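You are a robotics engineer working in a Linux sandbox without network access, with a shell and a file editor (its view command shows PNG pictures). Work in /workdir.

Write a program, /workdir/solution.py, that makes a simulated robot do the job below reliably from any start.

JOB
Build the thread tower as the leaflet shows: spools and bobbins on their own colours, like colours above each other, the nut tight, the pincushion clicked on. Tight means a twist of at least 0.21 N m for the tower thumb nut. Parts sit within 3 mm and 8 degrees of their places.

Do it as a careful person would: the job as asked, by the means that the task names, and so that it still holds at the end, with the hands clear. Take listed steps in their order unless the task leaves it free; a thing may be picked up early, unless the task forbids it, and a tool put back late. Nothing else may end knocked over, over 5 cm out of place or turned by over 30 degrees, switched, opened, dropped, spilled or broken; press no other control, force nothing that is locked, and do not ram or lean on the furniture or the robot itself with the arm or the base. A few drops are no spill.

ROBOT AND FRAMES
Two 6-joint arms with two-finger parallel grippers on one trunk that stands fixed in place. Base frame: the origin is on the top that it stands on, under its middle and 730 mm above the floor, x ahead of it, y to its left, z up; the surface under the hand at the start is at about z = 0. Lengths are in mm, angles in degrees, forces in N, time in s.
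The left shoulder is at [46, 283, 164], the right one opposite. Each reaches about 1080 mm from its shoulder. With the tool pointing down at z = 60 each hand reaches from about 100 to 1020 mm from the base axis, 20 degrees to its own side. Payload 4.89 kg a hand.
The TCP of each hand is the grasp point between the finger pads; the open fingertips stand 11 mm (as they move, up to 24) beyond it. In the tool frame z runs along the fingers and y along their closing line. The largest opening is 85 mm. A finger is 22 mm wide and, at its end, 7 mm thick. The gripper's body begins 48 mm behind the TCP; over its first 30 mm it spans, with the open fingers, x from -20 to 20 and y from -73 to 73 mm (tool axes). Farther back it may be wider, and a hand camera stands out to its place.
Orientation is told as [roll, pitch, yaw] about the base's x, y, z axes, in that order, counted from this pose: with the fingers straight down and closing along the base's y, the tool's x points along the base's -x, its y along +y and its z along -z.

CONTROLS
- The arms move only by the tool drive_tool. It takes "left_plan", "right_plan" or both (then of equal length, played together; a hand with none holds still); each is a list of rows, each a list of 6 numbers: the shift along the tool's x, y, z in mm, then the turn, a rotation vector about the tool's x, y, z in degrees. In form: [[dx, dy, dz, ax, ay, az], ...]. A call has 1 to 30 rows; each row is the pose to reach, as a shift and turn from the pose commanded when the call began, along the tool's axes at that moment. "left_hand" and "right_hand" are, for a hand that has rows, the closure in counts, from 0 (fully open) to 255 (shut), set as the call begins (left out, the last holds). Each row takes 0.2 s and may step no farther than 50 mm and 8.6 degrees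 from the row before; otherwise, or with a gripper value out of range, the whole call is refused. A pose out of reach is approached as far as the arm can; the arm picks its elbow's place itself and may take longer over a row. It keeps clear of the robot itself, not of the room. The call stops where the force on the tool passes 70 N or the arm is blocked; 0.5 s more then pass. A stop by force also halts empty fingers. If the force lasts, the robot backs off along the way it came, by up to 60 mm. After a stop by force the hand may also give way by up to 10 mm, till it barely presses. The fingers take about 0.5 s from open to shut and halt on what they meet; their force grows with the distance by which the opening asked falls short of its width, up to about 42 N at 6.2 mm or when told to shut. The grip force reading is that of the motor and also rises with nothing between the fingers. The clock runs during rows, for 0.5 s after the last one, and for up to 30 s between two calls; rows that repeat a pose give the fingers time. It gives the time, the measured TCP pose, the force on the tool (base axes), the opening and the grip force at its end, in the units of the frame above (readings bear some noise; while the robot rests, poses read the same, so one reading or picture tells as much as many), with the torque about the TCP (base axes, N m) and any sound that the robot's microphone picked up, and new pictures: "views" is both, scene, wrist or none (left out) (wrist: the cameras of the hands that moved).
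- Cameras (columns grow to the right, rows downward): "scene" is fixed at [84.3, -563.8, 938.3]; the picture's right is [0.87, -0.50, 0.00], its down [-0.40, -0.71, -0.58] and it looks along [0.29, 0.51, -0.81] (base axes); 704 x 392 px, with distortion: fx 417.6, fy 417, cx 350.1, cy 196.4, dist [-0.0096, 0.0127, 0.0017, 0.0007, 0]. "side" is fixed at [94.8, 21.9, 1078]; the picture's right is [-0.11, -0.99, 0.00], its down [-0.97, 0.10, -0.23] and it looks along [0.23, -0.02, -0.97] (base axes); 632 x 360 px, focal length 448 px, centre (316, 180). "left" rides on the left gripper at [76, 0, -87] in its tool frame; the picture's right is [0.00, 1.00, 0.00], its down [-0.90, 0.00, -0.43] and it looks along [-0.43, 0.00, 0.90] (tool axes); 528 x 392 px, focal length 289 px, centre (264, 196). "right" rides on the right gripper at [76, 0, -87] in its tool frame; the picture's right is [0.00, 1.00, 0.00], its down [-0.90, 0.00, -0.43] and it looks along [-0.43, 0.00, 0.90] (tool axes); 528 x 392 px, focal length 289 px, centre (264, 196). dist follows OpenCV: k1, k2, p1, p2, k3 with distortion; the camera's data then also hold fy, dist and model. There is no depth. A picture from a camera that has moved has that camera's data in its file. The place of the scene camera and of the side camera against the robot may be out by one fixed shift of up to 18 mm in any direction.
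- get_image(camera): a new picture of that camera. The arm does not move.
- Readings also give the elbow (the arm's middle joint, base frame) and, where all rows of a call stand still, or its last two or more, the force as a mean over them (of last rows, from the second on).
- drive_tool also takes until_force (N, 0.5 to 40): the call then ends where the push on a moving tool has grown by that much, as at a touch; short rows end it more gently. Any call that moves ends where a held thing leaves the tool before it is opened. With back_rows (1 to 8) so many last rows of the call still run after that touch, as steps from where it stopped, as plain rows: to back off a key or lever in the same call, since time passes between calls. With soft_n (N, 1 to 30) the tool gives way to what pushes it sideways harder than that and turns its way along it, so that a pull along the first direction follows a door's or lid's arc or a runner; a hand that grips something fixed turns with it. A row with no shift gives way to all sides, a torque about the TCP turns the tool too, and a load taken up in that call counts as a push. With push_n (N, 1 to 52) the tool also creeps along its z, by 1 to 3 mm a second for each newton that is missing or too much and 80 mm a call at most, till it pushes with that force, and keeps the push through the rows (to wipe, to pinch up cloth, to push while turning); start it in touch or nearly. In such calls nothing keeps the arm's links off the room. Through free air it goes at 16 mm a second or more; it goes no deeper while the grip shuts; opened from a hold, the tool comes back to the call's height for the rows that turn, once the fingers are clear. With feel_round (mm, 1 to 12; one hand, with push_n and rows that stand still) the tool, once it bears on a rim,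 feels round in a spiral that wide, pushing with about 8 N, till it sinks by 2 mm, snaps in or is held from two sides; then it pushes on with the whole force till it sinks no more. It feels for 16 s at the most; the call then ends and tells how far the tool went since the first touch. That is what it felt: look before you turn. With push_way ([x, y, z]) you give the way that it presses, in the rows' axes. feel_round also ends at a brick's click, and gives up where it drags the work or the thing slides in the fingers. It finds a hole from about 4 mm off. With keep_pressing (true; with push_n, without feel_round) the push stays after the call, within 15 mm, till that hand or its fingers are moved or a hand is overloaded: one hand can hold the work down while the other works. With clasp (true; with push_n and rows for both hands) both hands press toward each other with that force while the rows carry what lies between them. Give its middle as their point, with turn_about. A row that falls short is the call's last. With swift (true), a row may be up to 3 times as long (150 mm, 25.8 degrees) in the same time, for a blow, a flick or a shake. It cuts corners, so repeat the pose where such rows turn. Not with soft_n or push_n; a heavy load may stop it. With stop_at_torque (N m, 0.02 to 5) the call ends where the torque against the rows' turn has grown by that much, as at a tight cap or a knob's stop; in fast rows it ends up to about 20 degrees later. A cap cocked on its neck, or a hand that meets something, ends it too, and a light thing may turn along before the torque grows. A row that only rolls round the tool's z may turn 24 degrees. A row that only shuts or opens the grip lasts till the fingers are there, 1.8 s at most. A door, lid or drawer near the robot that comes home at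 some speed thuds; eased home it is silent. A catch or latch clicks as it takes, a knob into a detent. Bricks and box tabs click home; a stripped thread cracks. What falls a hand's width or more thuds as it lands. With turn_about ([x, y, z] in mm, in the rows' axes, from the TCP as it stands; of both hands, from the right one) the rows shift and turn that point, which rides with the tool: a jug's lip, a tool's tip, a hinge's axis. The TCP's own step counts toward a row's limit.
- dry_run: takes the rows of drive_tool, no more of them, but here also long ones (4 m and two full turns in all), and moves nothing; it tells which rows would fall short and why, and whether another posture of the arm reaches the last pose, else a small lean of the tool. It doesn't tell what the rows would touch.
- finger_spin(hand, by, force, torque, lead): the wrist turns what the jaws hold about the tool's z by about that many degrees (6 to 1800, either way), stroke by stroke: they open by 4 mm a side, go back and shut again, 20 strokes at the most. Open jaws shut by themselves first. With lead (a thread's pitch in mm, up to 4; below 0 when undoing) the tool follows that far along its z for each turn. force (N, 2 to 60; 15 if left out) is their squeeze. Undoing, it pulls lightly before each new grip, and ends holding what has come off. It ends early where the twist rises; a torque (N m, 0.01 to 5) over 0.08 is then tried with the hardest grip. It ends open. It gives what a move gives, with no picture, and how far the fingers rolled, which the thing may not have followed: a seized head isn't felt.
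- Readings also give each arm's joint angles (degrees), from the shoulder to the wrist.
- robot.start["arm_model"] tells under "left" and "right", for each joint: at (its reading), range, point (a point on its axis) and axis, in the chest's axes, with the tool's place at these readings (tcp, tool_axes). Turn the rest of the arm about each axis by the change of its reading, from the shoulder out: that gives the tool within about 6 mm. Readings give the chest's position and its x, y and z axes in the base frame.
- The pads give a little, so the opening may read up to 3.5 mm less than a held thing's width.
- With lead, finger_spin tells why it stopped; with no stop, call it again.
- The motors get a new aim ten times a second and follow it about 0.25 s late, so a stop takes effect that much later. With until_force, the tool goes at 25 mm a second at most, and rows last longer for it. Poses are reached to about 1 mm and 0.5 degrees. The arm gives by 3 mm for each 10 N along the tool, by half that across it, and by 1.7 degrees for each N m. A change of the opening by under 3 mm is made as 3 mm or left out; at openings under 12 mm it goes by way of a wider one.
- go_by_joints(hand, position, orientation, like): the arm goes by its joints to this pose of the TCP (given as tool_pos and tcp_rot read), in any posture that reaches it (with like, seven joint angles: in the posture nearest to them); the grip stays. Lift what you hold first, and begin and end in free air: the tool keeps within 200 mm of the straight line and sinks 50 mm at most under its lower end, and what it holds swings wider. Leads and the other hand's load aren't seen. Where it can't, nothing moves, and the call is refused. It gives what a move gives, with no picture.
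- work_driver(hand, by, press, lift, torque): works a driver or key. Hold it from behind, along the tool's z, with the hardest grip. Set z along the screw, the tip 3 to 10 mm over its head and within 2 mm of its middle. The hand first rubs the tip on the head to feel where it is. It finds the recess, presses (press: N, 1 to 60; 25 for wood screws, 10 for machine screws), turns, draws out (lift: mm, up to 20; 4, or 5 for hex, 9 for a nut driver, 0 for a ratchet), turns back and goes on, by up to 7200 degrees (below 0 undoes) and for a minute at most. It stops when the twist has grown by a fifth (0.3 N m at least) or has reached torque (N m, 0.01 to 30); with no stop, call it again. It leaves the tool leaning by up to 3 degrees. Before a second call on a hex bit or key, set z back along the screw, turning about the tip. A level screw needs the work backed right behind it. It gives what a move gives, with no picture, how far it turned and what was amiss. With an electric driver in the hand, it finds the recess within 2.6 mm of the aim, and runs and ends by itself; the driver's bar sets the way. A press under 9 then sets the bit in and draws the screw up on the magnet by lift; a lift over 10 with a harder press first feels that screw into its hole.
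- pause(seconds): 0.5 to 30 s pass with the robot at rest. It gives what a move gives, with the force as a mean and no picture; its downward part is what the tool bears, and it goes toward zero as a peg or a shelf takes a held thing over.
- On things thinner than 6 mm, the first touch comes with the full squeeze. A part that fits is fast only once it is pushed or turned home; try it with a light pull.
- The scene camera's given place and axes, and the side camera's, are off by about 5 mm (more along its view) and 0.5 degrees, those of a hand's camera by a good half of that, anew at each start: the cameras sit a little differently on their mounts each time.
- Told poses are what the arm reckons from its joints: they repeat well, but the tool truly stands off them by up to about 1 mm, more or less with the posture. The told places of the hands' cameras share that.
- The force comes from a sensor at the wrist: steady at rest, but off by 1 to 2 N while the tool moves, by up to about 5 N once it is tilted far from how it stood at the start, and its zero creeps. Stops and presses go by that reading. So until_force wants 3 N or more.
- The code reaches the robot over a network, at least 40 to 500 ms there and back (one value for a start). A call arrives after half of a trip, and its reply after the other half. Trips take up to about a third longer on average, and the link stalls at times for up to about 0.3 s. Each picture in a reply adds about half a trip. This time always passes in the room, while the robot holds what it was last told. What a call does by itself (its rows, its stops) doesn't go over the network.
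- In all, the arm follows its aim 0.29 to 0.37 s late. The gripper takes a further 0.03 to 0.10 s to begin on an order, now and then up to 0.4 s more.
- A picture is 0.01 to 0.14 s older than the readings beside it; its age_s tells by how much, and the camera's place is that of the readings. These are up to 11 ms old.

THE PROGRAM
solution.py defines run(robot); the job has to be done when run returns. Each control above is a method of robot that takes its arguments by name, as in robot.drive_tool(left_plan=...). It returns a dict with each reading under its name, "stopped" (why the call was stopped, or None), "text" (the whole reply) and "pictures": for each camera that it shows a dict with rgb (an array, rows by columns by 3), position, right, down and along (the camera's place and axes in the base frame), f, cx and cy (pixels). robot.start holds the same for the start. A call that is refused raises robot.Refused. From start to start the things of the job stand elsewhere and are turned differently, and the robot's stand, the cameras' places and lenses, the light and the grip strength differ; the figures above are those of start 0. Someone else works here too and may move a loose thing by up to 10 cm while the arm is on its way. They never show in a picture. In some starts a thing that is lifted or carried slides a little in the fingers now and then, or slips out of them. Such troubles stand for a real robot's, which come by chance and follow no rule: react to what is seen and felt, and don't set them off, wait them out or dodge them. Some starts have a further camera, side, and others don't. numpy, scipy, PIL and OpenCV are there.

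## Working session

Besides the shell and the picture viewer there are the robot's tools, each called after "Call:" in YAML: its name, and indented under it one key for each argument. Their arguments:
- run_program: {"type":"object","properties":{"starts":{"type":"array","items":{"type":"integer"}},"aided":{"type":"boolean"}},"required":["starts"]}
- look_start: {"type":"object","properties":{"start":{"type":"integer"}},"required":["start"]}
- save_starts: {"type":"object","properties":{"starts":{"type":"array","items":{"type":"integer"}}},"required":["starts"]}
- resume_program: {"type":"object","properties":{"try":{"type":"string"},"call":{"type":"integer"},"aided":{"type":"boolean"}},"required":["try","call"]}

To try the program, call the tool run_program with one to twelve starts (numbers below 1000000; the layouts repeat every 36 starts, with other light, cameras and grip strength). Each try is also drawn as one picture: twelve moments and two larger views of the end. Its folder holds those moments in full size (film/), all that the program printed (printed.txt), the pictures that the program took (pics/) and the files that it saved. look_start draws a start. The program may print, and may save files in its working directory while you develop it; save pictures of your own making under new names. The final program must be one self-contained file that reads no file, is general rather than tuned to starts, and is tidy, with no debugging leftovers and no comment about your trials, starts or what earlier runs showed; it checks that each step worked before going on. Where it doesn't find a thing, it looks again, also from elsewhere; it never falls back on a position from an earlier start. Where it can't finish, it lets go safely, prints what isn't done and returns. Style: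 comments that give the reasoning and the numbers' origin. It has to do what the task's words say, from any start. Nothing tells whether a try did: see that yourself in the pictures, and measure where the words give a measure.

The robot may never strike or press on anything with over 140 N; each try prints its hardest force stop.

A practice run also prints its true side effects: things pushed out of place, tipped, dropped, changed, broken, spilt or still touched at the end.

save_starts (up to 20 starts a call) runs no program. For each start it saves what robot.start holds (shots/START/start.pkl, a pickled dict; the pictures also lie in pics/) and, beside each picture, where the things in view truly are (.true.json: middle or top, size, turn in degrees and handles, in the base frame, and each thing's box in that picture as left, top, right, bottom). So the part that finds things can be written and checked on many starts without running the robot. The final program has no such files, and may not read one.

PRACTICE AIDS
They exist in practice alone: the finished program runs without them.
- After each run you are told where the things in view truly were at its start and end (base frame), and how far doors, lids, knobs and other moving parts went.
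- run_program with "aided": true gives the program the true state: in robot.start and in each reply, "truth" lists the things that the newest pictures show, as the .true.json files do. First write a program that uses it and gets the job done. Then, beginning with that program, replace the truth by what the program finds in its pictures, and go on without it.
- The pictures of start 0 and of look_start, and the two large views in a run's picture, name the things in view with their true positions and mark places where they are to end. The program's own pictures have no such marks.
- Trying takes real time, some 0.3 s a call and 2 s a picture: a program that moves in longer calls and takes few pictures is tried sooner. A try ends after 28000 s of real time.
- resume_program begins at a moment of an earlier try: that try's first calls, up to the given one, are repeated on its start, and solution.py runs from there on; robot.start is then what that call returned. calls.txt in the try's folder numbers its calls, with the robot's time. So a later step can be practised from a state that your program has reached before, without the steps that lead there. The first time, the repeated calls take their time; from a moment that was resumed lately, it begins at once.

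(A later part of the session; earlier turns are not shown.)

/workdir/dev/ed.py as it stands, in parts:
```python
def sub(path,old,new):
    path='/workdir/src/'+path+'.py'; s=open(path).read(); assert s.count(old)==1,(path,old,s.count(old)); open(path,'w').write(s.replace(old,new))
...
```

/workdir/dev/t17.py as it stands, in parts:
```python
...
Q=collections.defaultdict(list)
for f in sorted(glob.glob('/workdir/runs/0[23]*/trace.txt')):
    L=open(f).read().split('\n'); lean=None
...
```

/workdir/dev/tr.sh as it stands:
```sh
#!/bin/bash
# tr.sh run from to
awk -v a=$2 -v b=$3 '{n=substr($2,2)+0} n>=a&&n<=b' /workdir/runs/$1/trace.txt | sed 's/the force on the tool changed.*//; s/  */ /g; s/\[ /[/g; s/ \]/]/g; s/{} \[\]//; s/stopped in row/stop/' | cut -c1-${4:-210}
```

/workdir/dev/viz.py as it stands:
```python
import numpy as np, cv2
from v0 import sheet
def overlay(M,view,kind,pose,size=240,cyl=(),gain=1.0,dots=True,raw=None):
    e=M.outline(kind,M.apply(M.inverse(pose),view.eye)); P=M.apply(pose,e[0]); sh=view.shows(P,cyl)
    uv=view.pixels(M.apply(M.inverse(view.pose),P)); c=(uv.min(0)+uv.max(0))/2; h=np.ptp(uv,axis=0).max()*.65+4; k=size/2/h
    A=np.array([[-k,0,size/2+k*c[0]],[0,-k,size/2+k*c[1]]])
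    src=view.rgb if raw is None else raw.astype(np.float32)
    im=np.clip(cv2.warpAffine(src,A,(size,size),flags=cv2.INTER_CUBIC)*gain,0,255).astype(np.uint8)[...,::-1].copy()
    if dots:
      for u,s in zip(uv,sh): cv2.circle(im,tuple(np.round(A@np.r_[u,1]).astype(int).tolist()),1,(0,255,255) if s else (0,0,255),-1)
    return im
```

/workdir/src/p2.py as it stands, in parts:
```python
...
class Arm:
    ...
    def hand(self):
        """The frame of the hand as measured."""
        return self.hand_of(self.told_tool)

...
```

```bash
cd /workdir && sed -n 440,870p src/p3.py
```

```text
            arm.move(above(take, part))
        blocked = arm.move(take, step=5, until_force=8) and arm.pose[2] > take[2] + 3
        if blocked:
            tips = apply(arm.hand @ HAND_TO_TOOL, finger_sections(arm.opening)[:, 0].mean(1))
            self.felt += [(x, y, 2, 0, z) for x, y, z in tips]
        else:
            arm.jaws(0)
        self.loose.remove(part)
        if blocked or abs(arm.opening - grasp.width) > 4:
            arm.jaws(grasp.width + grasp.room)
            arm.move(above(take, part), step=15)
            raise Trouble(f"the jaws didn't get hold of the {part.name}")
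        arm.held, arm.held_width = Part(part.kind, inverse(arm.hand) @ part.pose, part.colour), arm.opening
        arm.held.pose[1, 3] -= arm.held.middle[1]  # closing, the jaws have drawn it to their middle

    def check_hold(self, view):
        """See how the part sits in the fingers.  It may have slid down between the pads.

        Seen end on, a tilt or a rise can't be told from a reflection, and believing in one would ram the peg.
        """
        arm = self.active
        load, axes = arm.load, frame(arm.hand[:3, 3], arm.pose[3])
        poses = axes @ frame(np.mgrid[-8:9, :1, -10:1].reshape(3, -1).T) @ inverse(axes) @ load.pose
        likeliest = poses[score([view.agreement(poses, visible_outline([load], view, ())[0])]).argmax()]
        slid = measure(Part(load.kind, likeliest), [view], axes=axes, spread=(1, 1, 0.5, 0, 0, 1))
        stayed = measure(load, [view], axes=axes, spread=(1, 1, 0, 0, 0, 1))
        for p in (stayed, slid): trace("hold", load.name, axes[:3, :3].T @ (p.middle - load.middle), Rotation.from_matrix(p.pose[:3, :3] @ load.pose[:3, :3].T).as_rotvec(degrees=True) @ axes[:3, :3], "q %.2f shown %.2f" % (p.quality, p.shown), truth(load, arm.pose[3]))  # dev
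        seen = slid if slid.quality > stayed.quality + 0.2 else stayed  # more freedom alone gains less than that
        if seen.quality > 0.5:
            arm.held.pose = inverse(arm.hand) @ seen.pose

    def let_go(self):
        """Open the jaws and draw them up, clear of the part.  Returns the part as it was left."""
        arm = self.active
        part, arm.held = arm.load, None
        arm.drive([hand_pose(arm.hand)], arm.opening + JAW_ROOM)  # where it is, not where it was pressing to
        arm.move(above(arm.pose, part), step=15)
        return part

    # ---- standing a fallen or hemmed-in part on a free spot

    def free_spots(self, part):
        """The places on the arm's tray with most room for a part; near its own base the arm is cramped."""
        low, high = self.trays.get(self.active) or square(part.middle, 40)
        spots = grid((low + 20, high - 40), 20, LEVELS[1]).reshape(-1, 3)
        things = np.array(self.obstacles(but=part)[1:])
        room = (norm(spots[:, None, :2] - things[:, :2], axis=2) - things[:, 2]).min(1) - part.kind.radius
        cramped = np.maximum(320 - norm((spots - self.active.shoulder)[:, :2], axis=1), 0)
        return spots[cheapest(np.where(room > 8, 0.15 * cramped - np.minimum(room, 40), np.inf), 12)]

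    def rests(self, part, spots, lean):
        """Hand poses of one lean with the fingertips just over the spots, and their costs."""
        height = FLOOR_GAP + corner_depth(lean)
        poses = [(x, y, z + height, yaw, lean) for x, y, z in spots for yaw in range(0, 360, 15)]
        poses = self.active.unwound(np.reshape(poses, (-1, 5)))
        return poses, self.active.crowding(poses, part.kind.width + JAW_ROOM, self.obstacles(but=part))

    def grasps_aside(self, part, room):
        """Ways to take a part as it lies and to set it down again, if possible more upright.

        The jaws close across the way that it is tilted, so a change of the hand's lean rights it.  One
        on its head needs two such goes.  One that lies along a rim can only be taken away by its ends.
        """
        arm, kind, axis, spots = self.active, part.kind, part.pose[:3, 2], self.free_spots(part)
        resting_costs = [self.rests(part, spots, lean)[1].min(initial=1e6) for lean in LOW_LEANS]
        low, high = kind.band or (0, kind.height)
        band = apply(part.pose, np.outer(np.arange(low + 1, kind.height if part.upright else high), UP))
        leans, shifts, lifts = (values.ravel() for values in
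                                np.meshgrid(LOW_LEANS, np.arange(-15, 16, 3), (0, 3.5, 7), indexing="ij"))
        grasps = []
        for yaw in azimuth(axis) + np.arange(0, 360, 15):
            slant = np.degrees(np.arctan2(axis @ heading(yaw), axis[2]))
            askew = np.degrees(np.arcsin(min(abs(axis @ heading(yaw + 90)), 1)))
            by_ends, askew = askew > 45, min(askew, 90 - askew)
            if askew > 20:  # up to that, the closing jaws turn it in line
                continue
            width, takes = kind.height if by_ends else kind.width, grips(part, yaw, leans)
            takes[:, :3] += np.outer(shifts, heading(yaw)) + np.outer(lifts, UP)
            takes = arm.unwound(takes)
            # Unless its widest place lies well inside the pads, their edges squeeze it out.
            across, _, deep = apply(inverse(hand_frame(takes)), band).T
            inside = np.minimum(11 - np.abs(across), deep + GRIP_DEPTH).max(0)
            costs = (arm.crowding(takes, width + room, self.obstacles(but=part)) + np.hypot(shifts, lifts) / 4
                     + np.abs(leans) / 30 + askew + np.where(inside < 1.5, np.inf, 3 * np.maximum(4.5 - inside, 0)))
            turns = [(0, 30)]  # changes of the lean, and what each costs
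            if not by_ends and part.tilt > 115:
                turns += [(wrapped(side - slant), 0) for side in (85, -85)]
            elif not by_ends and not part.upright:
                # Where the fingertips stand out under its foot, it has that far to drop.  A slight tilt rights itself.
                drop = np.maximum(corner_depth(70) + FLOOR_GAP - (takes[:, :3] - part.place) @ axis, 0)
                turns += [(-slant, drop / 2), (-0.87 * slant, drop / 2 + 2)]
            for turn, extra in turns:
                totals = costs + extra + np.interp(leans + turn, LOW_LEANS, resting_costs, np.inf, np.inf)
                for lean in LOW_LEANS:
                    best = np.where(leans == lean, totals, np.inf).argmin()
                    if leans[best] == lean and totals[best] < 1000:
                        grasps.append(Grasp(totals[best], takes[best], width, yaw, lean + turn, room))
        return grasps

    def put_down(self, wanted_lean):
        """Set the held part on a free spot, with the hand at the wanted lean or else as it is."""
        arm = self.active
        spots = self.free_spots(arm.load)
        for lean in (wanted_lean, arm.pose[4]):
            poses, costs = self.rests(arm.held, spots, lean)
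            hanging = Part(arm.held.kind, frame(lean=lean) @ arm.held.pose)
            poses[:, 2] = np.maximum(poses[:, 2], LEVELS[1] - hanging.bottom)
            poses = poses[cheapest(costs + np.abs(poses[:, 3] - arm.pose[3]) / 300, 40)]
            index = arm.begin_one([[raised(pose, 15), pose] for pose in poses], self.obstacles())
            if index is not None:
                trace("put down", poses[index], "tilt %.0f" % hanging.tilt)  # dev
                arm.move(poses[index], step=3, until_force=5)
                return self.let_go()
        raise GiveUp(f"there is no room to put the {arm.held.name} down")

    def lay_down(self, lean):
        """Put the held part down, and see how it stands there."""
        part = self.put_down(lean)
        if not self.inspect(part):
            raise Trouble(f"the {part.name} hasn't stayed where it was put")

    def set_aside(self, part):
        """Move a part to a free spot.  Returns whether there was a way to."""
        self.use_arm_for(part.place)
        for room in (JAW_ROOM, TIGHT_ROOM):
            grasp = self.approach(part, self.grasps_aside(part, room))
            if grasp:
                self.take(part, grasp)
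                self.lay_down(grasp.lean)
                return True
        return False

    # ---- setting a part on the tower

    def seat(self, step, peg):
        """The frame in which a part is to end: on the rod, or on the host's peg of this index."""
        host = self.built(step.host)[0]
        return host.pose @ frame(step.height * UP) if peg is None else frame(host.spot(peg, step.height))

    def peg_for(self, step, part):
        """The peg of the part's colour; for a thimble, the nearest free one."""
        if step.kind is not THIMBLE:
            return part.colour
        places = [self.seat(step, peg)[:3, 3] for peg in range(2)]
        free = [peg for peg in range(2) if all(norm(places[peg] - other.place) > 20 for other in self.built(THIMBLE))]
        return min(free, key=lambda peg: norm(places[peg] - part.place))

    def grasps_for_seat(self, part, seat):
        """Ways to take a standing part and to set it on its seat with the same lean."""
        arm, kind, yaws = self.active, part.kind, np.arange(0.0, 360, 5)
        obstacles, opening, grasps = self.obstacles(but=part), kind.width + JAW_ROOM, []
        seated = Part(kind, seat)
        for lean in LEANS:
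            takes = arm.unwound(grips(part, yaws, lean))
            sets = arm.unwound(grips(seated, yaws + seated.yaw - part.yaw, lean))
            costs = (arm.crowding(takes, opening, obstacles)[:, None] + arm.crowding(sets, opening, obstacles)
                     + np.abs(takes[:, 3, None] - sets[:, 3]) / 300 + np.abs(takes[:, 3, None] - arm.pose[3]) / 600
                     + abs(lean) / 15)
            if kind.count > 1:  # the rod should not stand between the camera and the part
                costs += 5 * (np.abs(wrapped(sets[:, 3] - azimuth(seated.place - self.base.place))) < 30)
            costs[(yaws - yaws[:, None]) % SYMMETRY.get(kind, 5) != 0] = np.inf
            grasps += [Grasp(row.min(), take, kind.width, sets[row.argmin(), 3], lean)
                       for take, row in zip(takes, costs) if np.isfinite(row.min())]
        return grasps

    def setting_pose(self, seat, yaw):
        """The hand's pose that puts the held part on the seat, with about this yaw."""
        arm = self.active
        period = SYMMETRY.get(arm.held.kind, 0.1)
        turn = period * np.round((yaw - hand_pose(seat @ inverse(arm.held.pose))[3]) / period)
        return arm.unwound(hand_pose(seat @ frame(yaw=turn) @ inverse(arm.held.pose)))

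    def line_up(self, step, peg, yaw):
        """Carry the part over its peg, and see both in one picture.  Returns the pose that seats it."""
        arm = self.active
        for refound in (False, True):
            arm.go(raised(self.setting_pose(self.seat(step, peg), yaw), step.entry + 14), self.obstacles())
            view = arm.look()
            self.check_hold(view)
            if step.kind is TIER or self.sight_tower([view]) or refound:
                break
            self.refind_tower()
        goal = self.setting_pose(self.seat(step, peg), yaw)
        arm.move(raised(goal, step.entry + 6))
        return goal

    def thread(self, goal, entry):
        """Lower the part over its peg until it bears on its seat.  A bobbin stops short, or it would rock its tier.

        Where a part rubs, a light push takes it on.  Only where that fails does it stand on a rim and
        have to feel for the hole: feeling round on the peg would drag the tower about.
        """
        arm, failures = self.active, 0
        end = goal[2] + (1 if arm.held.kind is BOBBIN else -3)
        # A part that has slid in the fingers is home early.  The rod's shoulder, a rim, lies 14 above a seat.
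        home = np.clip(entry / 3, 5, 11)
        while failures < 3:
            if not arm.move(raised(arm.pose, end - arm.pose[2]), step=4, until_force=4):
                trace("thread", arm.hand[2, 3] - goal[2])  # dev
                return
            stuck = arm.hand[2, 3] - goal[2]
            trace("thread", stuck)  # dev
            for options in ({}, {"feel_round": 4}):
                if arm.hand[2, 3] - goal[2] > max(stuck - 3, home if options else 2):
                    arm.press(8, **options)
                    trace("felt" if options else "pushed", hand_pose(arm.hand)[:3] - goal[:3])  # dev
            if norm(arm.hand[:2, 3] - goal[:2]) > 9:  # it has slid down beside the peg
                break
            if arm.hand[2, 3] - goal[2] < home:
                return
            failures += arm.hand[2, 3] - goal[2] > stuck - 3
        raise Trouble(f"the {arm.held.name} doesn't go on")

    def true_up(self, seat):
        """A tier may have turned in the fingers on its way down the rod: turn it back in line with the base."""
        arm, tier = self.active, self.active.load
        tier.pose[2, 3] = seat[2, 3]
        seen = measure_turn(tier, [arm.look()], spread=(2, 2, 2, 1, 1, 2), reach=8.0)
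        error = wrapped(azimuth(seat[:3, 0]) - seen.yaw, SYMMETRY[seen.kind])
        trace("true up", round(error, 1), round(wrapped(seen.yaw - arm.load.yaw), 1), "q %.2f" % seen.quality, truth(seen))  # dev
        if seen.quality > 0.5 and abs(error) > 1:
            arm.move(arm.pose + [0, 0, 0, error, 0])

    def click_on(self):
        """Press the pincushion down the stud, a little harder each time, until it is heard to snap home."""
        arm = self.active
        for force in (14, 20, 28, 36, 44, 52):
            if "snap" not in arm.heard:
                arm.press(force)
        arm.move(hand_pose(arm.hand))  # ease off
        if "snap" not in arm.heard:
            raise Trouble("the pincushion hasn't clicked on")

    def set_on_peg(self, step, peg, yaw):
        arm = self.active
        arm.heard = ""
        self.thread(self.line_up(step, peg, yaw), step.entry)
        if step.kind in SYMMETRY:
            self.true_up(self.seat(step, peg))
        if step.kind is CUSHION:
            self.click_on()
        self.let_go()

    def check_seat(self, part, entry):
        """See that a part sits down on its seat and, if a tier, in line.  If not, it counts as loose again."""
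        seen = self.sight_on_peg(part, entry)
        turn = abs(wrapped(seen.yaw - self.base.yaw, SYMMETRY.get(part.kind, 1)))
        trace("seat", part.name, seen.place - part.place, "q %.2f shown %.2f" % (seen.quality, seen.shown), "turn %.1f" % turn, truth(part))  # dev
        seated = seen.place[2] < part.place[2] + 2 and turn < 4  # 3 mm and 8 degrees are allowed
        if seen.quality > 0.45 and seated and (part.kind is not CUSHION or "snap" in self.active.heard):
            part.pose = frame(part.place, seen.yaw)
            return
        self.tower.remove(part)
        if seen.quality > 0.45:
            self.loose.append(seen)
        raise Trouble(f"the {part.name} doesn't sit in its place")

    def mount(self, step, part):
        """Set a standing part on the tower.  Returns whether there was a way to."""
        arm, peg = self.use_arm_for(part.place), self.peg_for(step, part)
        if step.kind is TIER:  # once in the hand, it hides the tower
            self.refind_tower()
        grasp = self.approach(part, self.grasps_for_seat(part, self.seat(step, peg)))
        if not grasp:
            return False
        self.take(part, grasp)
        try:
            self.set_on_peg(step, peg, grasp.yaw)
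        except Trouble as trouble:
            if arm.held or norm(arm.pose[:2] - self.seat(step, peg)[:2, 3]) > 10:
                raise
            print(f"Trouble: {trouble}.  It may have slid down its peg.")
            trace("TROUBLE over the peg", trouble)  # dev
            arm.move(raised(arm.pose, 50), step=15)
        self.tower.append(Part(part.kind, self.seat(step, peg), part.colour))
        self.check_seat(self.tower[-1], step.entry)
        self.felt, self.tried = [], []
        return True

    def fetch(self, step):
        """Handle one part of a step, the standing and near ones first."""
        part = min(self.waiting(step.kind), key=lambda part: (not part.upright, abs(part.place[1] - self.middle)))
        if not (part.upright and self.mount(step, part)):
            # Failing the part itself, what lies next to it has to make room.
            near = [other for other in self.loose if norm(other.middle - part.middle) < other.kind.radius + 60]
            if not any(map(self.set_aside, sorted(near, key=lambda other: norm(other.middle - part.middle)))):
                raise GiveUp(f"there is no way to grip the {part.name}")

    def take_off(self, part):
        """Put the tower's uppermost part back on a tray."""
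        if part.kind is CUSHION:
            raise GiveUp("the pincushion is clicked on, and pulling at it would lift the tower")
        if part.kind is NUT:
            self.unscrew(part)
            self.lay_down(0)
            return
        self.tower.remove(part)
        self.loose.append(part)
        if not self.set_aside(part):
            raise GiveUp(f"there is no way to take the {part.name} off again")

    # ---- the nut

    def reach_nut(self, nut, turn, rise):
        """Lower the open jaws of the upright hand round the nut, so far turned and raised from the plain grip."""
        arm = self.active
        grip = raised(grips(nut, [0.0], 0)[0], rise)
        grip[3] = arm.pan(grip)[0] + turn
        arm.go(above(grip, nut), self.obstacles(), NUT.width + JAW_ROOM)
        if measure(nut, [arm.look()], self.tower).quality < 0.35:
            self.refind_tower()
            raise Trouble("the thumb nut isn't where it was")
        arm.move(grip, step=5, until_force=8)

    def twist(self, start):
        """One slow stroke with the hardest grip.  Returns whether the nut then bears the twist that is asked for."""
        arm = self.active
        arm.move(start)
        arm.jaws(0)
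        if abs(arm.opening - NUT.width) < 3:
            stopped = arm.drive(np.linspace(start, start + NUT_STROKE, 31)[1:], stop_at_torque=NUT_TWIST)["stopped"]
            if stopped:  # after a stop the arm swings back a little: bear against the nut again
                arm.move(arm.pose + NUT_STROKE / 20)
        taken = arm.torque > NUT_TIGHT
        trace("twist", arm.torque)  # dev
        arm.jaws(NUT.width + JAW_ROOM)
        return taken

    def tighten(self, nut):
        """Screw the nut down until it takes the twist and is seen to sit on the tier.

        Quick strokes stop short of the seat: meeting it at speed jolts the tower, and bobbins may jump off.
        """
        arm = self.active
        self.reach_nut(nut, 60, 3)  # the hand sinks up to 3 mm more than the nut, and must not reach the tier's hub
        for _ in range(3):  # a call makes over two turns
            if self.nut_run > 30:
                reply = arm.spin(by=min(self.nut_run, 1800), lead=NUT_PITCH, torque=NUT_TWIST)
                self.nut_run = 0 if reply["stopped"] else self.nut_run - reply["fingers rolled"]
        nut.pose[2, 3] = NUT_SEAT
        start = np.r_[arm.pose[:2], grips(nut, [0.0], 0)[0, 2] + 2, arm.pan(arm.pose)[0], 0]
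        taken = any(self.twist(start) for _ in range(8))
        arm.move(above(arm.pose, nut), step=15)
        seen = self.sight_on_peg(nut, 8)
        trace("seat", nut.name, seen.place - nut.place, "q %.2f shown %.2f" % (seen.quality, seen.shown))  # dev
        nut.pose[2, 3] = seen.place[2]
        self.tight = taken and seen.place[2] < NUT_SEAT + 2

    def unscrew(self, nut):
        """Loosen the nut with a slow stroke, and spin it until it comes away in the jaws."""
        arm = self.active
        self.reach_nut(nut, -60, 2)
        arm.jaws(0)
        held = Part(NUT, frame((nut.place[2] - arm.pose[2]) * UP))
        self.tight, self.nut_run = False, NUT_RUN
        arm.drive(np.linspace(arm.pose, arm.pose - NUT_STROKE, 31)[1:])
        spins = (arm.spin(by=-1800, lead=-NUT_PITCH, torque=NUT_TWIST) for _ in range(4))
        if not any("come off" in str(reply["stopped"]) for reply in spins):
            raise GiveUp("the thumb nut doesn't come off again")
        self.tower.remove(nut)
        arm.held, arm.held_width = held, NUT.width

    # ---- the whole

    def recover(self):
        """After trouble: get the hand free, and see what lies where."""
        arm = self.active
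        if arm.held:
            self.put_down(arm.pose[4])
        self.search_round(arm.pose[:2])

    def advance(self):
        """Do what the state of the tower calls for next.  Returns whether there was anything left to do."""
        last, order = self.tower[-1], [BASE] + [step.kind for step in STEPS]
        step = next((step for step in STEPS if len(self.built(step.kind)) < step.kind.count), None)
        if step and step.kind is not THIMBLE and order.index(step.kind) < order.index(last.kind):
            self.waiting(step.kind)  # a part is lost lower down; only once it is found is the way to its peg cleared
            self.take_off(last)
        elif last.kind is NUT and not self.tight:
            self.tighten(last)
        elif last.kind in REVIEW_AFTER and last is not self.reviewed and len(self.built(last.kind)) == last.kind.count:
            self.review()
            self.reviewed = last
        elif step:
            self.fetch(step)
        else:
            return False
        return True

    def build(self):
        """Follow the leaflet, and recover from the troubles on the way for as long as the tower still grows."""
        self.draw_in()
        self.get_bearings()
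        troubled, most, idle = False, 0, 0
        while idle < PATIENCE:
            try:
                if troubled:
                    troubled = False
                    self.recover()
                if not self.advance():
                    return
            except Trouble as trouble:
                troubled = True
                print(f"Trouble: {trouble}.")
                trace("TROUBLE", trouble)  # dev
            most, idle = (len(self.tower), 0) if len(self.tower) > most else (most, idle + 1)
        raise GiveUp(f"{PATIENCE} tries have not taken the tower further")

    def undone(self):
        left = [(step.kind.count - len(self.built(step.kind)), step.kind.name) for step in STEPS]
        return [f"{count} x {name} to set" for count, name in left if count] + ["the nut to tighten"] * (not self.tight)

    def stand_clear(self):
        if self.active.held:
            self.put_down(self.active.pose[4])
        self.park(self.active)
        for arm in self.arms: arm.look()  # dev


def run(robot):
    job = Job(robot)
    for stage in (job.build, job.stand_clear):
        try:
            stage()
        except (Trouble, GiveUp, robot.Refused) as reason:
            print(f"Stopped: {reason}.")
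    print(f"Not done: {', '.join(job.undone())}." if job.undone() else "The thread tower is built.")
```

```bash
cd /workdir && grep -H "true up" runs/04[013]*/trace.txt | sed 's/runs\///; s/\/trace.txt//' | cut -c1-150
```

```text
040_start72: 449.4 #250 true up -1.2 1.2 q 0.84 
040_start72: 818.2 #444 true up 1.6 -1.7 q 0.64 
040_start73: 293.1 #182 true up 0.9 -3.6 q 0.80 
040_start73: 532.9 #336 true up 2.4 -2.2 q 0.66 
040_start74: 320.7 #197 true up 1.4 -1.2 q 0.76 
040_start74: 610.5 #377 true up -0.1 -0.1 q 0.55 
040_start75: 324.1 #200 true up 3.2 -3.2 q 0.83 
040_start75: 575.6 #361 true up 0.0 -0.0 q 0.58 
040_start76: 347.6 #210 true up 2.0 -2.5 q 0.84 
040_start76: 597.3 #362 true up 0.9 -1.0 q 0.59 
040_start77: 359.6 #186 true up 0.1 -0.2 q 0.87 
040_start77: 629.9 #331 true up 3.1 -3.2 q 0.60 
040_start78: 427.5 #255 true up 0.4 -0.1 q 0.84 
040_start78: 661.1 #400 true up 2.8 -2.7 q 0.64 
040_start79: 305.6 #186 true up 0.2 -0.2 q 0.85 
040_start79: 581.5 #355 true up -0.3 0.5 q 0.63 
040_start80: 307.8 #187 true up 2.6 -1.0 q 0.78 
040_start80: 610.0 #370 true up 2.0 -2.0 q 0.61 
040_start81: 388.2 #206 true up 1.6 -2.8 q 0.78 
040_start81: 677.3 #364 true up 0.3 -0.0 q 0.60 
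040_start85: 457.3 #292 true up 0.7 -1.0 q 0.76 
040_start85: 676.4 #435 true up 0.5 -0.4 q 0.58 
040_start89: 292.9 #183 true up 2.5 -2.7 q 0.80 
040_start89: 514.1 #325 true up 0.3 -0.3 q 0.59 
041_start108: 453.8 #280 true up 2.7 -2.6 q 0.83 
041_start108: 683.5 #428 true up 1.4 -1.7 q 0.59 
041_start109: 398.2 #199 true up 0.6 -0.8 q 0.84 
041_start109: 691.4 #346 true up 0.0 -0.0 q 0.59 
041_start116: 338.3 #189 true up 0.5 -0.5 q 0.85 
041_start116: 580.6 #331 true up 2.0 -1.7 q 0.64 
041_start117: 316.1 #197 true up 1.7 -2.0 q 0.84 
041_start117: 541.8 #346 true up 1.0 -1.3 q 0.64 
041_start82: 778.2 #424 true up 1.8 0.1 q 0.89 
041_start82:1000.0 #570 true up 2.2 -2.1 q 0.65 
041_start83: 350.5 #203 true up 2.5 -2.7 q 0.84 
041_start83: 606.5 #351 true up 0.1 -0.3 q 0.59 
041_start84: 422.2 #281 true up -2.9 1.8 q 0.83 
041_start86: 328.0 #199 true up 5.5 -1.7 q 0.83 
041_start86: 600.1 #365 true up 0.4 -0.4 q 0.61 
041_start87: 360.9 #212 true up 0.5 0.4 q 0.85 
041_start88: 346.8 #211 true up 2.7 -1.0 q 0.85 
041_start88: 573.8 #356 true up 1.0 -1.2 q 0.59 
041_start90: 353.8 #222 true up 1.4 -1.6 q 0.76 
041_start90: 663.3 #409 true up 10.8 -10.7 q 0.25 
041_start91: 316.9 #184 true up 0.1 -0.2 q 0.86 
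041_start91: 613.3 #361 true up 3.6 -3.5 q 0.59 
043_start120: 365.5 #220 true up -0.4 0.4 q 0.89 TRUE [ 0.6 -0.3 -1.2] tilt 1 dyaw -0.1
043_start120: 585.6 #356 true up 5.8 -5.7 q 0.36 
043_start82: 324.9 #207 true up 0.2 -0.2 q 0.86 TRUE [-0.2 -1.7 -0.7] tilt 0 dyaw 0.1
043_start82: 505.5 #325 true up 1.3 -1.4 q 0.62 
043_start82:1400.2 #667 true up 0.3 -0.5 q 0.41 
043_start87: 323.0 #195 true up 0.5 -0.7 q 0.88 TRUE [-0.  -0.3 -0.7] tilt 0 dyaw -0.3
043_start87: 519.1 #320 true up 2.6 -2.8 q 0.45 
043_start87:1481.0 #680 true up 1.8 -1.8 q 0.62 
```

```bash
cd /workdir && dev/tr.sh 043_start120 348 362 230; echo; dev/tr.sh 043_start87 312 324 230; echo; dev/tr.sh 043_start82 660 670 230; echo; dev/tr.sh 041_start90 402 414 230; cat dev/ld.py; cat dev/pics.py
```

```text
 572.3 #348 drive r [274.03 -294.09 27.91 100. 0.03] 1 miss [-0.19 -0. 0.01] F [-0.5, -0.1, -0.4] w 29.3 {'right_hand': 255} []
 574.7 #350 drive r [274.03 -294.04 220.87 100. 0.05] 7 miss [0.12 -0.86 -0.33] F [-0.8, 0.4, -0.9] w 29.3 
 577.7 #351 drive r [222.93 -89.03 220.9 12.68 0.1] 11 miss [-0.3 -0.24 -0.2] F [-0.5, -0.7, -1.5] w 29.3 
 578.7 #352 drive r [223.04 -89.07 220.96 12.71 0.07] 1 miss [-0.21 -0.18 0.06] F [-0.1, -0.8, -1.5] w 29.3 {'views': 'wrist'} []
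 578.7 #352 hold thimble tier [-1.6 -0.15 0.] [0. -0. -2.27] q 0.47 shown 0.88 
 578.7 #352 hold thimble tier [-2.76 -0.21 0.53] [0. -0. -1.8] q 0.49 shown 0.88 
 578.7 #352 tower [-0.15 -0.38 0.04] -0.03 q 0.76 shown 0.20 TRUE [1.5 0.5 -0.] tilt 0 dyaw 0.1
 578.7 #352 storey base [0. 0. 0.] 0.03 q 0.80 shown 0.24 TRUE [1.5 0.5 0.] tilt 0 dyaw 0.1
 578.7 #352 storey bobbin tier [0. 0. 0.] -0.05 q 0.69 shown 0.23 TRUE [1.5 0.5 0.] tilt 0 dyaw 0.2
 580.0 #353 drive r [222.78 -89.41 212.9 12.67 0.1] 1 miss [-0.4 -0.49 -0.4] F [-0.6, -0.2, -0.3] w 29.3 
 583.0 #354 drive r [222.94 -89.52 157.9 12.74 0.07] 14 miss [-0.8 0.24 -17.8] F [-0.3, -0.6, -1.0] w 29.3 {'until_force': 4} ['stop 12 (right hand): 
 583.0 #354 thread 14.8
 584.6 #355 drive r [223.73 -89.14 175.7 12.5 -0.1] 4 miss [-0.58 -0.09 4.4] F [2.7, 0.5, 1.2] w 28.8 {'push_n': 8} []
 584.6 #355 pushed [1.5 0.31 10.4]
 585.6 #356 drive r [224.28 -89.1 170.94 12.5 0.1] 1 miss [0. 0. -0.26] F [3.5, 1.2, 1.5] w 28.8 {'views': 'wrist'} []
 585.6 #356 true up 5.8 -5.7 q 0.36 
 587.9 #357 drive r [224.3 -89.08 171.2 12.5 0.] 1 miss [1.38 -0.23 1.1] F [-0.3, 0.3, -0.3] w 42.0 {'right_hand': 128} []
 589.3 #358 drive r [223.86 -89.25 212.36 12.5 -0.] 3 miss [1.28 -0.39 0.36] F [-0.4, -0.3, -0.8] w 42.4 
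 590.4 #359 drive r [223.51 -89.44 212.25 12.5 -0.] 1 miss [0.77 -0.2 0.45] F [-0.1, -0.4, -0.9] w 42.0 {'views': 'wrist'} []
 590.4 #359 seat thimble tier [-0.19 -0.04 0.] q 0.69 shown 0.90 turn 1.2 
 593.9 #361 drive r [231.81 -414.69 211.35 5. 45.] 11 miss [-0.12 -0.08 -0.5] F [-1.5, -1.3, 0.3] w 42.0 
 595.7 #362 drive r [231.81 -414.69 69.26 5. 45.] 5 miss [0.23 -0.09 0.72] F [-1.0, -1.1, -0.8] w 42.0 
 595.7 #362 grasp thumb nut 4.15 [231.81 -414.69 26.26 5. 45.] 29.0 2.92 45 tilt 0

 506.2 #312 drive r [274.85 -293.31 28.06 100. 0.] 1 miss [-0.31 -0.01 -0.14] F [-0.2, -0.2, 0.5] w 29.6 {'right_hand': 255} []
 508.6 #314 drive r [274.83 -293.21 221.2 100. 0.] 7 miss [-0.14 0.72 -0.3] F [-0.4, -0.4, -1.3] w 29.6 
 511.0 #315 drive r [319.55 -74.65 221.2 101.41 0.] 8 miss [-0.41 0.27 0.] F [-0.6, -0.9, -0.7] w 29.6 
 512.0 #316 drive r [319.45 -74.55 221.2 101.41 0.03] 1 miss [0.11 -0.23 0.2] F [-0.3, -0.9, -0.8] w 29.6 {'views': 'wrist'} []
 512.0 #316 hold thimble tier [0.57 -0.18 0.] [-0. -0. 0.03] q 0.72 shown 0.87 
 512.0 #316 hold thimble tier [-0.46 -0.23 0.98] [0. 0. 0.19] q 0.72 shown 0.87 
 512.0 #316 tower [0.23 -0.73 0.06] -0.3 q 0.80 shown 0.20 TRUE [0.1 -0.2 -0.1] tilt 0 dyaw 0.2
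 512.0 #316 storey base [0. 0. 0.] -0.12 q 0.82 shown 0.23 TRUE [0.1 -0.2 0.] tilt 0 dyaw 0.3
 512.0 #316 storey bobbin tier [0. 0. 0.] 0.17 q 0.77 shown 0.23 TRUE [0.1 -0.2 0.] tilt 0 dyaw -0.4
 513.3 #317 drive r [319.71 -75.97 213.2 100.96 0.] 1 miss [-0.26 -0.04 -0.3] F [-0.5, -0.4, -0.4] w 29.6 
 516.4 #318 drive r [319.71 -75.89 158.2 100.94 0.] 14 miss [-0.5 0.02 -16.6] F [-0.4, 0.1, -0.9] w 29.2 {'until_force': 4} ['stop 12 (right hand): 
 516.4 #318 thread 13.6
 518.0 #319 drive r [319.62 -75.42 174.8 100.9 0.1] 4 miss [0.26 0.18 6.7] F [-2.0, 2.8, 6.0] w 29.2 {'push_n': 8} []
 518.0 #319 pushed [-0.17 0.29 6.9]
 519.1 #320 drive r [319.54 -75.67 166.3 101. -0.1] 1 miss [0.04 -0.15 -1.6] F [-2.2, 2.2, 7.3] w 29.2 {'views': 'wrist'} []
 519.1 #320 true up 2.6 -2.8 q 0.45 
 521.4 #321 drive r [319.63 -75.67 167.9 -258.8 -0.2] 1 miss [0.71 -0.02 2.2] F [-0.7, -0.1, 0.1] w 42.5 {'right_hand': 127} []
 522.8 #322 drive r [319.66 -75.91 208.82 101.17 -0.17] 3 miss [0.24 0.12 0.92] F [-0.3, -0.5, -1.2] w 42.5 
 523.8 #323 drive r [319.63 -76. 208.55 101.15 -0.15] 1 miss [0.07 0.05 0.65] F [-0.6, -0.3, -0.9] w 42.5 {'views': 'wrist'} []
 523.8 #323 seat thimble tier [-0.24 0.75 0.] q 0.73 shown 0.90 turn 2.2 

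1389.9 #661 drive r [310.29 -295.4 220.86 100.05 -0.1] 7 miss [-0.61 -0.11 0.26] F [0.8, -0.3, -0.9] w 30.0 
1392.5 #662 drive r [316.33 -30.57 220.86 100.12 -0.2] 9 miss [-1.49 -0.23 1.16] F [0.1, -0.9, -0.4] w 30.0 
1393.4 #663 drive r [316.32 -30.14 220.51 100.11 -0.11] 1 miss [-0.42 -0.25 0.51] F [0.0, -0.8, -0.5] w 30.0 {'views': 'wrist'} []
1393.4 #663 hold thimble tier [0.05 0.06 0.] [0. 0. 0.34] q 0.70 shown 0.89 
1393.4 #663 hold thimble tier [-0.9 0.1 1.03] [0. 0. 0.34] q 0.68 shown 0.89 
1393.4 #663 tower [-0.09 -0.23 -0.03] -0.03 q 0.66 shown 0.20 TRUE [-0.2 -1.3 0.] tilt 0 dyaw -0.1
1393.4 #663 storey base [0. 0. 0.] 0.05 q 0.63 shown 0.23 TRUE [-0.2 -1.3 0.] tilt 0 dyaw -0.1
1393.4 #663 storey bobbin tier [0. 0. 0.] -0.06 q 0.72 shown 0.22 TRUE [-0.2 -1.3 0.] tilt 0 dyaw -0.1
1394.6 #664 drive r [316.3 -30.84 212.8 99.81 -0.2] 1 miss [0.29 -0.96 0.6] F [0.5, -0.6, 0.3] w 30.0 
1397.7 #665 drive r [316.6 -30.9 157.8 99.9 -0.11] 14 miss [-0.76 -0.02 -16.6] F [0.1, 0.2, -0.5] w 30.0 {'until_force': 4} ['stop 12 (right hand): 
1397.7 #665 thread 13.6
1399.3 #666 drive r [316.5 -30.2 174.4 100. 0.] 4 miss [-0. 0. 6.6] F [-2.3, 1.3, 0.9] w 30.0 {'push_n': 8} []
1399.3 #666 pushed [0.16 0.64 7.]
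1400.2 #667 drive r [316.46 -30.21 167.53 100. 0.] 1 miss [0. -0.04 -0.17] F [-2.2, 1.4, 0.7] w 30.0 {'views': 'wrist'} []
1400.2 #667 true up 0.3 -0.5 q 0.41 
1401.4 #668 drive r [316.46 -30.21 167.7 -260. -0.] 1 miss [0.71 -0.63 0.] F [0.3, -0.4, 0.3] w 44.0 {'right_hand': 125} []
1402.8 #669 drive r [316.74 -30.38 209.01 100. -0.1] 3 miss [0.67 0.26 0.21] F [0.3, -0.6, -0.7] w 44.0 
1403.8 #670 drive r [316.72 -30.57 208.95 100. -0.16] 1 miss [0.34 -0.22 -0.15] F [0.3, -0.1, 0.0] w 44.0 {'views': 'wrist'} []
1403.8 #670 seat thimble tier [-0.7 0.17 0.] q 0.76 shown 0.89 turn 0.5 

 652.5 #403 drive r [273.36 -245.68 221. 100. -0.05] 7 miss [-0.07 0.46 0.] F [-0.1, 0.4, -0.2] w 29.6 
 655.5 #404 drive r [275.64 -35.1 221. 187.59 -0.1] 11 miss [-0.16 -0.02 0.6] F [-0.5, -0.1, -0.4] w 29.2 
 656.5 #405 drive r [275.59 -35.1 220.82 187.56 -0.1] 1 miss [-0.11 -0.01 0.62] F [-0.5, -0.3, -0.5] w 29.2 {'views': 'wrist'} []
 656.5 #405 hold thimble tier [0.63 1.29 0.] [-0. 0. 0.41] q 0.39 shown 0.87 
 656.5 #405 hold thimble tier [1.91 1.65 0.48] [0. 0. -1.43] q 0.55 shown 0.87 
 656.5 #405 tower [0.52 -0.15 0.18] -0.17 q 0.71 shown 0.20 
 656.5 #405 storey base [0. 0. 0.] 0.11 q 0.70 shown 0.22 
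 656.5 #405 storey bobbin tier [0. 0. 0.] 0.04 q 0.74 shown 0.23 
 657.7 #406 drive r [276.16 -35.25 213. 187.54 -0.1] 1 miss [0.25 -0.22 0.3] F [-0.5, 0.2, 0.1] w 29.2 
 660.7 #407 drive r [276.22 -35.17 158. 187.5 -0.1] 14 miss [0.18 -1.15 -16.4] F [-0.8, 3.4, -1.9] w 29.2 {'until_force': 4} ['stop 12 (right hand): 
 660.7 #407 thread 13.4
 662.3 #408 drive r [276.29 -33.94 174.4 187.4 0.] 4 miss [0.24 -0.21 5.8] F [-0.3, 3.4, 1.1] w 29.2 {'push_n': 8} []
 662.3 #408 pushed [0.32 1.53 7.6]
 663.3 #409 drive r [276.48 -33.72 168.27 187.5 -0.1] 1 miss [-0. -0.02 -0.03] F [-0.3, 3.3, 1.0] w 29.2 {'views': 'wrist'} []
 663.3 #409 true up 10.8 -10.7 q 0.25 
 664.7 #410 drive r [276.48 -33.72 168.3 -172.5 -0.1] 1 miss [-0.24 1.06 1.2] F [-0.4, 0.8, 0.0] w 43.2 {'right_hand': 127} []
 666.1 #411 drive r [276.45 -34.1 209.34 187.5 -0.1] 3 miss [-0.17 0.78 0.74] F [0.1, 0.5, -0.2] w 43.2 
 667.0 #412 drive r [276.43 -34.36 209.12 187.5 -0.1] 1 miss [-0.01 0.45 0.62] F [-0.2, 0.6, -0.1] w 43.2 {'views': 'wrist'} []
 667.0 #412 seat thimble tier [-0.04 -0.35 0.] q 0.67 shown 0.89 turn 2.0 
 671.8 #414 drive r [276.34 -5.07 238.03 44.79 -5.19] 18 miss [0.44 -0.06 -0.16] F [-0.2, 0.1, -0.1] w 85.2 {'right_hand': 0} []
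import sys,pickle,types,numpy as np,cv2
sys.path.insert(0,'/workdir/dev')
np.set_printoptions(precision=2,suppress=True,linewidth=200)
M=types.ModuleType('M'); sys.modules['M']=M
exec(compile(''.join(open(f'/workdir/src/p{i}.py').read() for i in (1,2,3)),'sol','exec'),M.__dict__)
M.trace=lambda *a:None; M.truth=lambda *a:''; M.extras=lambda r:''
def log(run): return pickle.load(open(f'/workdir/runs/{run}/log.pkl','rb'))
def view(L,i,cal):
    o=L[i][2]; side=list(o['pictures'])[0]
    a=M.Arm.__new__(M.Arm); a.side=side; a.balance=np.ones(3); a.heard=''; a.mount,a.offset=cal[side]; a.read(o)
    v=M.View(o['pictures'][side],a); v.raw=np.array(o['pictures'][side]['rgb']); v.truth=o.get('truth'); return v
def crop(v,p,half,size=260,gain=1.3):
    c=v.pixels(M.apply(M.inverse(v.pose),p)); h=half*v.focus/M.norm(v.eye-p); k=size/2/h
    A=np.array([[k,0,size/2-k*c[0]],[0,k,size/2-k*c[1]]])
    return np.clip(cv2.warpAffine(v.raw.astype(np.float32),A,(size,size),flags=cv2.INTER_CUBIC)*gain,0,255).astype(np.uint8)[...,::-1].copy()
def sheet(ims,n,out='/workdir/tmp/a.png'):
    ims=list(ims)+[np.zeros_like(ims[0])]*(-len(ims)%n)
    cv2.imwrite(out,np.vstack([np.hstack(ims[i:i+n]) for i in range(0,len(ims),n)]))
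from viz import overlay
class FA(M.Arm):
    def __init__(s,side,start):
        s.side=side; s.sign=1 if side=='left' else -1; s.mount=np.eye(4); s.offset=np.zeros(3); s.heard=''; s.held=None; s.balance=np.ones(3); s.walls=M.WALLS
        s.shoulder=np.add(start["arm_model"][side]["point"][0], start["chest position"])
def bearings(L,hook=None):
    """Replay the first look round; returns the Job and a function giving the view of call i."""
    P=[x[2] for x in L if isinstance(x[2],dict) and x[2].get('pictures')][:16]
    J=M.Job.__new__(M.Job); J.arms=[FA(s,L[0][2]) for s in ('left','right')]; J.active=None; J.tower=[]; J.loose=[]; J.trays={}; J.furniture=[]; J.felt=[]; J.searches=0; J.park=lambda a:None
    def mk(o):
        a=J.arms['right' in o['pictures']]; a.read(o); v=M.View(o['pictures'][a.side],a); v.raw=np.array(o['pictures'][a.side]['rgb']); v.truth=o.get('truth'); return v
    J.look_at=lambda *a: mk(P.pop(0))
    if hook: hook(J)
    try: J.get_bearings()
    except IndexError: print('MORE',[k.name for k in M.LOOSE_KINDS if J.lacking(k)])
    return J,lambda i: mk(L[i][2])
# usage: pics.py out.png scale run:idx[:x0,y0,x1,y1] ...
import pickle,sys,numpy as np,cv2
out=sys.argv[1]; sc=float(sys.argv[2]); ims=[]; C={}
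for a in sys.argv[3:]:
    p=a.split(':'); d=p[0]
    if d not in C: C={d:pickle.load(open(f'/workdir/runs/{d}/log.pkl','rb'))}
    for i in p[1].split('+'):
        i=int(i)
        while not (isinstance(C[d][i][2],dict) and C[d][i][2].get('pictures')): i-=1
        for cam,pic in C[d][i][2]['pictures'].items():
            im=np.array(pic['rgb'])[:,:,::-1]
            if len(p)>2:
                x0,y0,x1,y1=map(int,p[2].split(',')); im=im[y0:y1,x0:x1]
            im=cv2.resize(im,None,fx=sc,fy=sc,interpolation=cv2.INTER_CUBIC)
            cv2.putText(im,f'{d} #{i}',(4,14),0,0.45,(0,255,255),1); ims.append(im)
h=max(i.shape[0] for i in ims); w=max(i.shape[1] for i in ims); n=max(1,1600//w); n=min(n,len(ims))
S=np.zeros((h*-(-len(ims)//n),w*n,3),np.uint8)
for k,i in enumerate(ims): S[k//n*h:k//n*h+i.shape[0],k%n*w:k%n*w+i.shape[1]]=i
cv2.imwrite(out,S)
```

```bash
cd /workdir && grep -n "def thread" -A42 tmp/src_v7/p3.py; for r in 040 041 043; do echo == $r; grep -h -E "pushed|felt" runs/${r}_*/trace.txt | sed 's/.*\(pushed\|felt\)/\1/' | tr -d '[]' | awk '{printf "%s:%s ", substr($1,1,1), $4}'; echo; done
```

```text
611:    def thread(self, goal):
612-        """Lower the part over its peg until it bears on its seat.  A bobbin stops short, or it would rock its tier.
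613-
614-        Where a part rubs, a light push takes it on.  Only where that fails does it stand on a rim and
615-        have to feel for the hole: feeling round on the peg would drag the tower about.
616-        """
617-        arm, failures = self.active, 0
618-        end = goal[2] + (1 if arm.held.kind is BOBBIN else -3)
619-        while failures < 3:
620-            if not arm.move(raised(arm.pose, end - arm.pose[2]), step=4, until_force=4):
621-                trace("thread", arm.hand[2, 3] - goal[2])  # dev
622-                return
623-            stuck = arm.hand[2, 3] - goal[2]
624-            trace("thread", stuck)  # dev
625-            for options in ({}, {"feel_round": 4}):
626-                if arm.hand[2, 3] - goal[2] > max(stuck - 3, 5 if options else 2):
627-                    arm.press(8, **options)
628-                    trace("felt" if options else "pushed", hand_pose(arm.hand)[:3] - goal[:3])  # dev
629-            if norm(arm.hand[:2, 3] - goal[:2]) > 9:  # it has slid down beside the peg
630-                break
631-            if arm.hand[2, 3] - goal[2] < 5:
632-                return
633-            failures += arm.hand[2, 3] - goal[2] > stuck - 3
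634-        raise Trouble(f"the {arm.held.name} doesn't go on")
635-
636-    def true_up(self, seat):
637-        """A tier may have turned in the fingers on its way down the rod: turn it back in line with the base."""
638-        arm = self.active
639-        seen = measure_turn(arm.load, [arm.look()], spread=(2, 2, 2, 1, 1, 2), reach=8.0)
640-        error = wrapped(azimuth(seat[:3, 0]) - seen.yaw, SYMMETRY[seen.kind])
641-        trace("true up", round(error, 1), round(wrapped(seen.yaw - arm.load.yaw), 1), "q %.2f" % seen.quality, truth(seen))  # dev
642-        if seen.quality > 0.5 and abs(error) > 1:
643-            arm.move(arm.pose + [0, 0, 0, error, 0])
644-
645-    def click_on(self):
646-        """Press the pincushion down the stud, a little harder each time, until it is heard to snap home."""
647-        arm = self.active
648-        for force in (14, 20, 28, 36, 44, 52):
649-            if "snap" not in arm.heard:
650-                arm.press(force)
651-        arm.move(hand_pose(arm.hand))  # ease off
652-        if "snap" not in arm.heard:
653-            raise Trouble("the pincushion hasn't clicked on")
== 040
p:99.18 p:85.47 p:74.47 p:62.97 p:53.87 p:47.18 p:30.77 p:22.18 p:9.98 p:-0.02 p:6.67 f:6.34 p:6.25 f:5.84 p:5.76 f:5.49 p:46.49 p:20.23 p:0.53 p:10.8 f:-2.6 p:8.7 f:8.19 p:8.01 f:7.22 p:7.12 f:6.25 p:2.6 p:11.9 p:68.49 f:17.32 p:2.3 p:116.03 p:89.96 p:76.65 p:62.13 p:46.05 p:30.63 p:14.23 p:0.05 p:32.52 p:21.12 p:10.74 p:-0.54 p:71.42 p:63.52 p:57.82 f:2.34 p:63.49 p:55.87 p:51.36 p:43.45 p:31.09 p:16.96 p:9.65 p:0.17 p:29.48 p:15.5 p:1.8 p:1.91 p:13.4 p:64.4 p:59.51 f:45.74 p:31.99 p:16.49 p:2.5 p:121.61 p:112.71 f:30.21 p:57.19 p:10.91 f:-2.89 p:5.5 p:2.9 p:-0.5 p:21.4 p:104.42 f:38.97 p:2.7 p:3.38 p:3.5 p:19.8 p:62.84 p:52.41 f:-0.3 p:-0. p:96.63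 p:75.56 p:64.21 p:56.34 p:43.94 p:31.53 p:21.34 p:0.85 p:93.13 p:78.22 p:70.64 p:68.34 f:56.47 p:54.36 f:9.53 p:6.29 p:0.6 p:84.82 p:76.85 p:67.13 p:55.02 p:46.83 p:41.54 p:35.75 p:26.52 p:20.34 p:8.44 p:0.04 p:56.1 p:43.48 p:33.94 p:23.82 p:14.32 p:5.63 p:0.03 p:7.4 p:28.98 p:15.39 p:10.9 p:-0.09 p:0.5 
== 041
p:125.91 p:110.32 p:102.25 p:94.14 p:84.84 p:76.44 p:68.55 p:61.75 p:56.14 p:50.72 p:42.65 p:34.97 p:28.27 p:22.77 p:16.22 p:8.25 p:1.1 p:0.3 p:10.4 p:2.49 p:92.23 p:87.96 p:79.95 p:72.13 p:59.13 p:49.92 p:38.12 p:29.42 p:15.42 p:4.62 p:-0.4 p:20.2 p:82.63 p:74.4 f:11.82 p:5.2 p:9.5 p:120. p:107.49 f:42.93 p:45.6 p:34.41 p:0.42 p:5. p:97.4 p:89.93 p:78.92 p:65.94 p:52.14 p:37.83 p:21.79 p:6.49 p:94.46 p:65.74 p:54.87 f:10.53 p:88.57 p:73.51 p:63.07 p:44.71 p:34.31 p:25.01 p:15.01 p:3.61 p:57.2 p:43.51 p:29.71 p:19.42 p:7.49 p:10.9 f:-3.39 p:125.5 p:98.03 p:90.4 p:82.51 p:72.23 p:62.48 p:56.48 p:49.28 p:42.79 p:33.7 p:23.19 p:16.03 p:8.64 p:99.71 f:54.02 p:41.93 p:19.82 p:2.12 p:125.39 p:105.25 p:89.14 p:78.63 p:69.75 p:61.55 p:52.05 p:42.55 p:27.54 p:15.54 p:-0.17 p:56.74 f:3.76 p:31.1 p:99.71 f:27.79 p:54.3 p:53.32 f:-0.56 p:7.9 f:1.3 p:92.45 p:78.23 p:66.6 p:58.12 p:49.42 p:36.41 p:26.91 p:15.32 p:6.52 p:7.6 
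== 043
p:18.88 p:53.21 p:10.4 p:78.71 p:63.91 p:52.01 p:37.71 p:25.21 p:11.21 p:-0.16 p:-0.7 p:6.69 p:7. p:36.69 p:17.09 p:2.59 p:6.9 p:4.3 
```

```bash
cd /workdir && cat dev/ed.py && sed -n 624,662p src/p3.py
```

```text
def sub(path,old,new):
    path='/workdir/src/'+path+'.py'; s=open(path).read(); assert s.count(old)==1,(path,old,s.count(old)); open(path,'w').write(s.replace(old,new))
def between(path,a,b,new):
    path='/workdir/src/'+path+'.py'; s=open(path).read(); assert s.count(a)==1,(a,s.count(a)); i=s.index(a); j=s.index(b,i+1) if b else len(s); open(path,'w').write(s[:i]+new+s[j:])
        return goal

    def thread(self, goal, entry):
        """Lower the part over its peg until it bears on its seat.  A bobbin stops short, or it would rock its tier.

        Where a part rubs, a light push takes it on.  Only where that fails does it stand on a rim and
        have to feel for the hole: feeling round on the peg would drag the tower about.
        """
        arm, failures = self.active, 0
        end = goal[2] + (1 if arm.held.kind is BOBBIN else -3)
        # A part that has slid in the fingers is home early.  The rod's shoulder, a rim, lies 14 above a seat.
        home = np.clip(entry / 3, 5, 11)
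        while failures < 3:
            if not arm.move(raised(arm.pose, end - arm.pose[2]), step=4, until_force=4):
                trace("thread", arm.hand[2, 3] - goal[2])  # dev
                return
            stuck = arm.hand[2, 3] - goal[2]
            trace("thread", stuck)  # dev
            for options in ({}, {"feel_round": 4}):
                if arm.hand[2, 3] - goal[2] > max(stuck - 3, home if options else 2):
                    arm.press(8, **options)
                    trace("felt" if options else "pushed", hand_pose(arm.hand)[:3] - goal[:3])  # dev
            if norm(arm.hand[:2, 3] - goal[:2]) > 9:  # it has slid down beside the peg
                break
            if arm.hand[2, 3] - goal[2] < home:
                return
            failures += arm.hand[2, 3] - goal[2] > stuck - 3
        raise Trouble(f"the {arm.held.name} doesn't go on")

    def true_up(self, seat):
        """A tier may have turned in the fingers on its way down the rod: turn it back in line with the base."""
        arm, tier = self.active, self.active.load
        tier.pose[2, 3] = seat[2, 3]
        seen = measure_turn(tier, [arm.look()], spread=(2, 2, 2, 1, 1, 2), reach=8.0)
        error = wrapped(azimuth(seat[:3, 0]) - seen.yaw, SYMMETRY[seen.kind])
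        trace("true up", round(error, 1), round(wrapped(seen.yaw - arm.load.yaw), 1), "q %.2f" % seen.quality, truth(seen))  # dev
        if seen.quality > 0.5 and abs(error) > 1:
            arm.move(arm.pose + [0, 0, 0, error, 0])
```

```bash
cd /workdir && cp -r src tmp/src_v8 && python3 - <<'E'
import sys; sys.path.insert(0,'dev')
from ed import *
sub('p3','''            if arm.hand[2, 3] - goal[2] < home:
                return
            failures += arm.hand[2, 3] - goal[2] > stuck - 3
''','''            stalled = arm.hand[2, 3] - goal[2] > stuck - 3
            if arm.hand[2, 3] - goal[2] < (home if stalled else 3):
                return
            failures += stalled
''')
E
sed -n 626,654p src/p3.py; dev/build.sh
```

```text
    def thread(self, goal, entry):
        """Lower the part over its peg until it bears on its seat.  A bobbin stops short, or it would rock its tier.

        Where a part rubs, a light push takes it on.  Only where that fails does it stand on a rim and
        have to feel for the hole: feeling round on the peg would drag the tower about.
        """
        arm, failures = self.active, 0
        end = goal[2] + (1 if arm.held.kind is BOBBIN else -3)
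        # A part that has slid in the fingers is home early.  The rod's shoulder, a rim, lies 14 above a seat.
        home = np.clip(entry / 3, 5, 11)
        while failures < 3:
            if not arm.move(raised(arm.pose, end - arm.pose[2]), step=4, until_force=4):
                trace("thread", arm.hand[2, 3] - goal[2])  # dev
                return
            stuck = arm.hand[2, 3] - goal[2]
            trace("thread", stuck)  # dev
            for options in ({}, {"feel_round": 4}):
                if arm.hand[2, 3] - goal[2] > max(stuck - 3, home if options else 2):
                    arm.press(8, **options)
                    trace("felt" if options else "pushed", hand_pose(arm.hand)[:3] - goal[:3])  # dev
            if norm(arm.hand[:2, 3] - goal[:2]) > 9:  # it has slid down beside the peg
                break
            stalled = arm.hand[2, 3] - goal[2] > stuck - 3
            if arm.hand[2, 3] - goal[2] < (home if stalled else 3):
                return
            failures += stalled
        raise Trouble(f"the {arm.held.name} doesn't go on")

    def true_up(self, seat):
1840 solution.py
```

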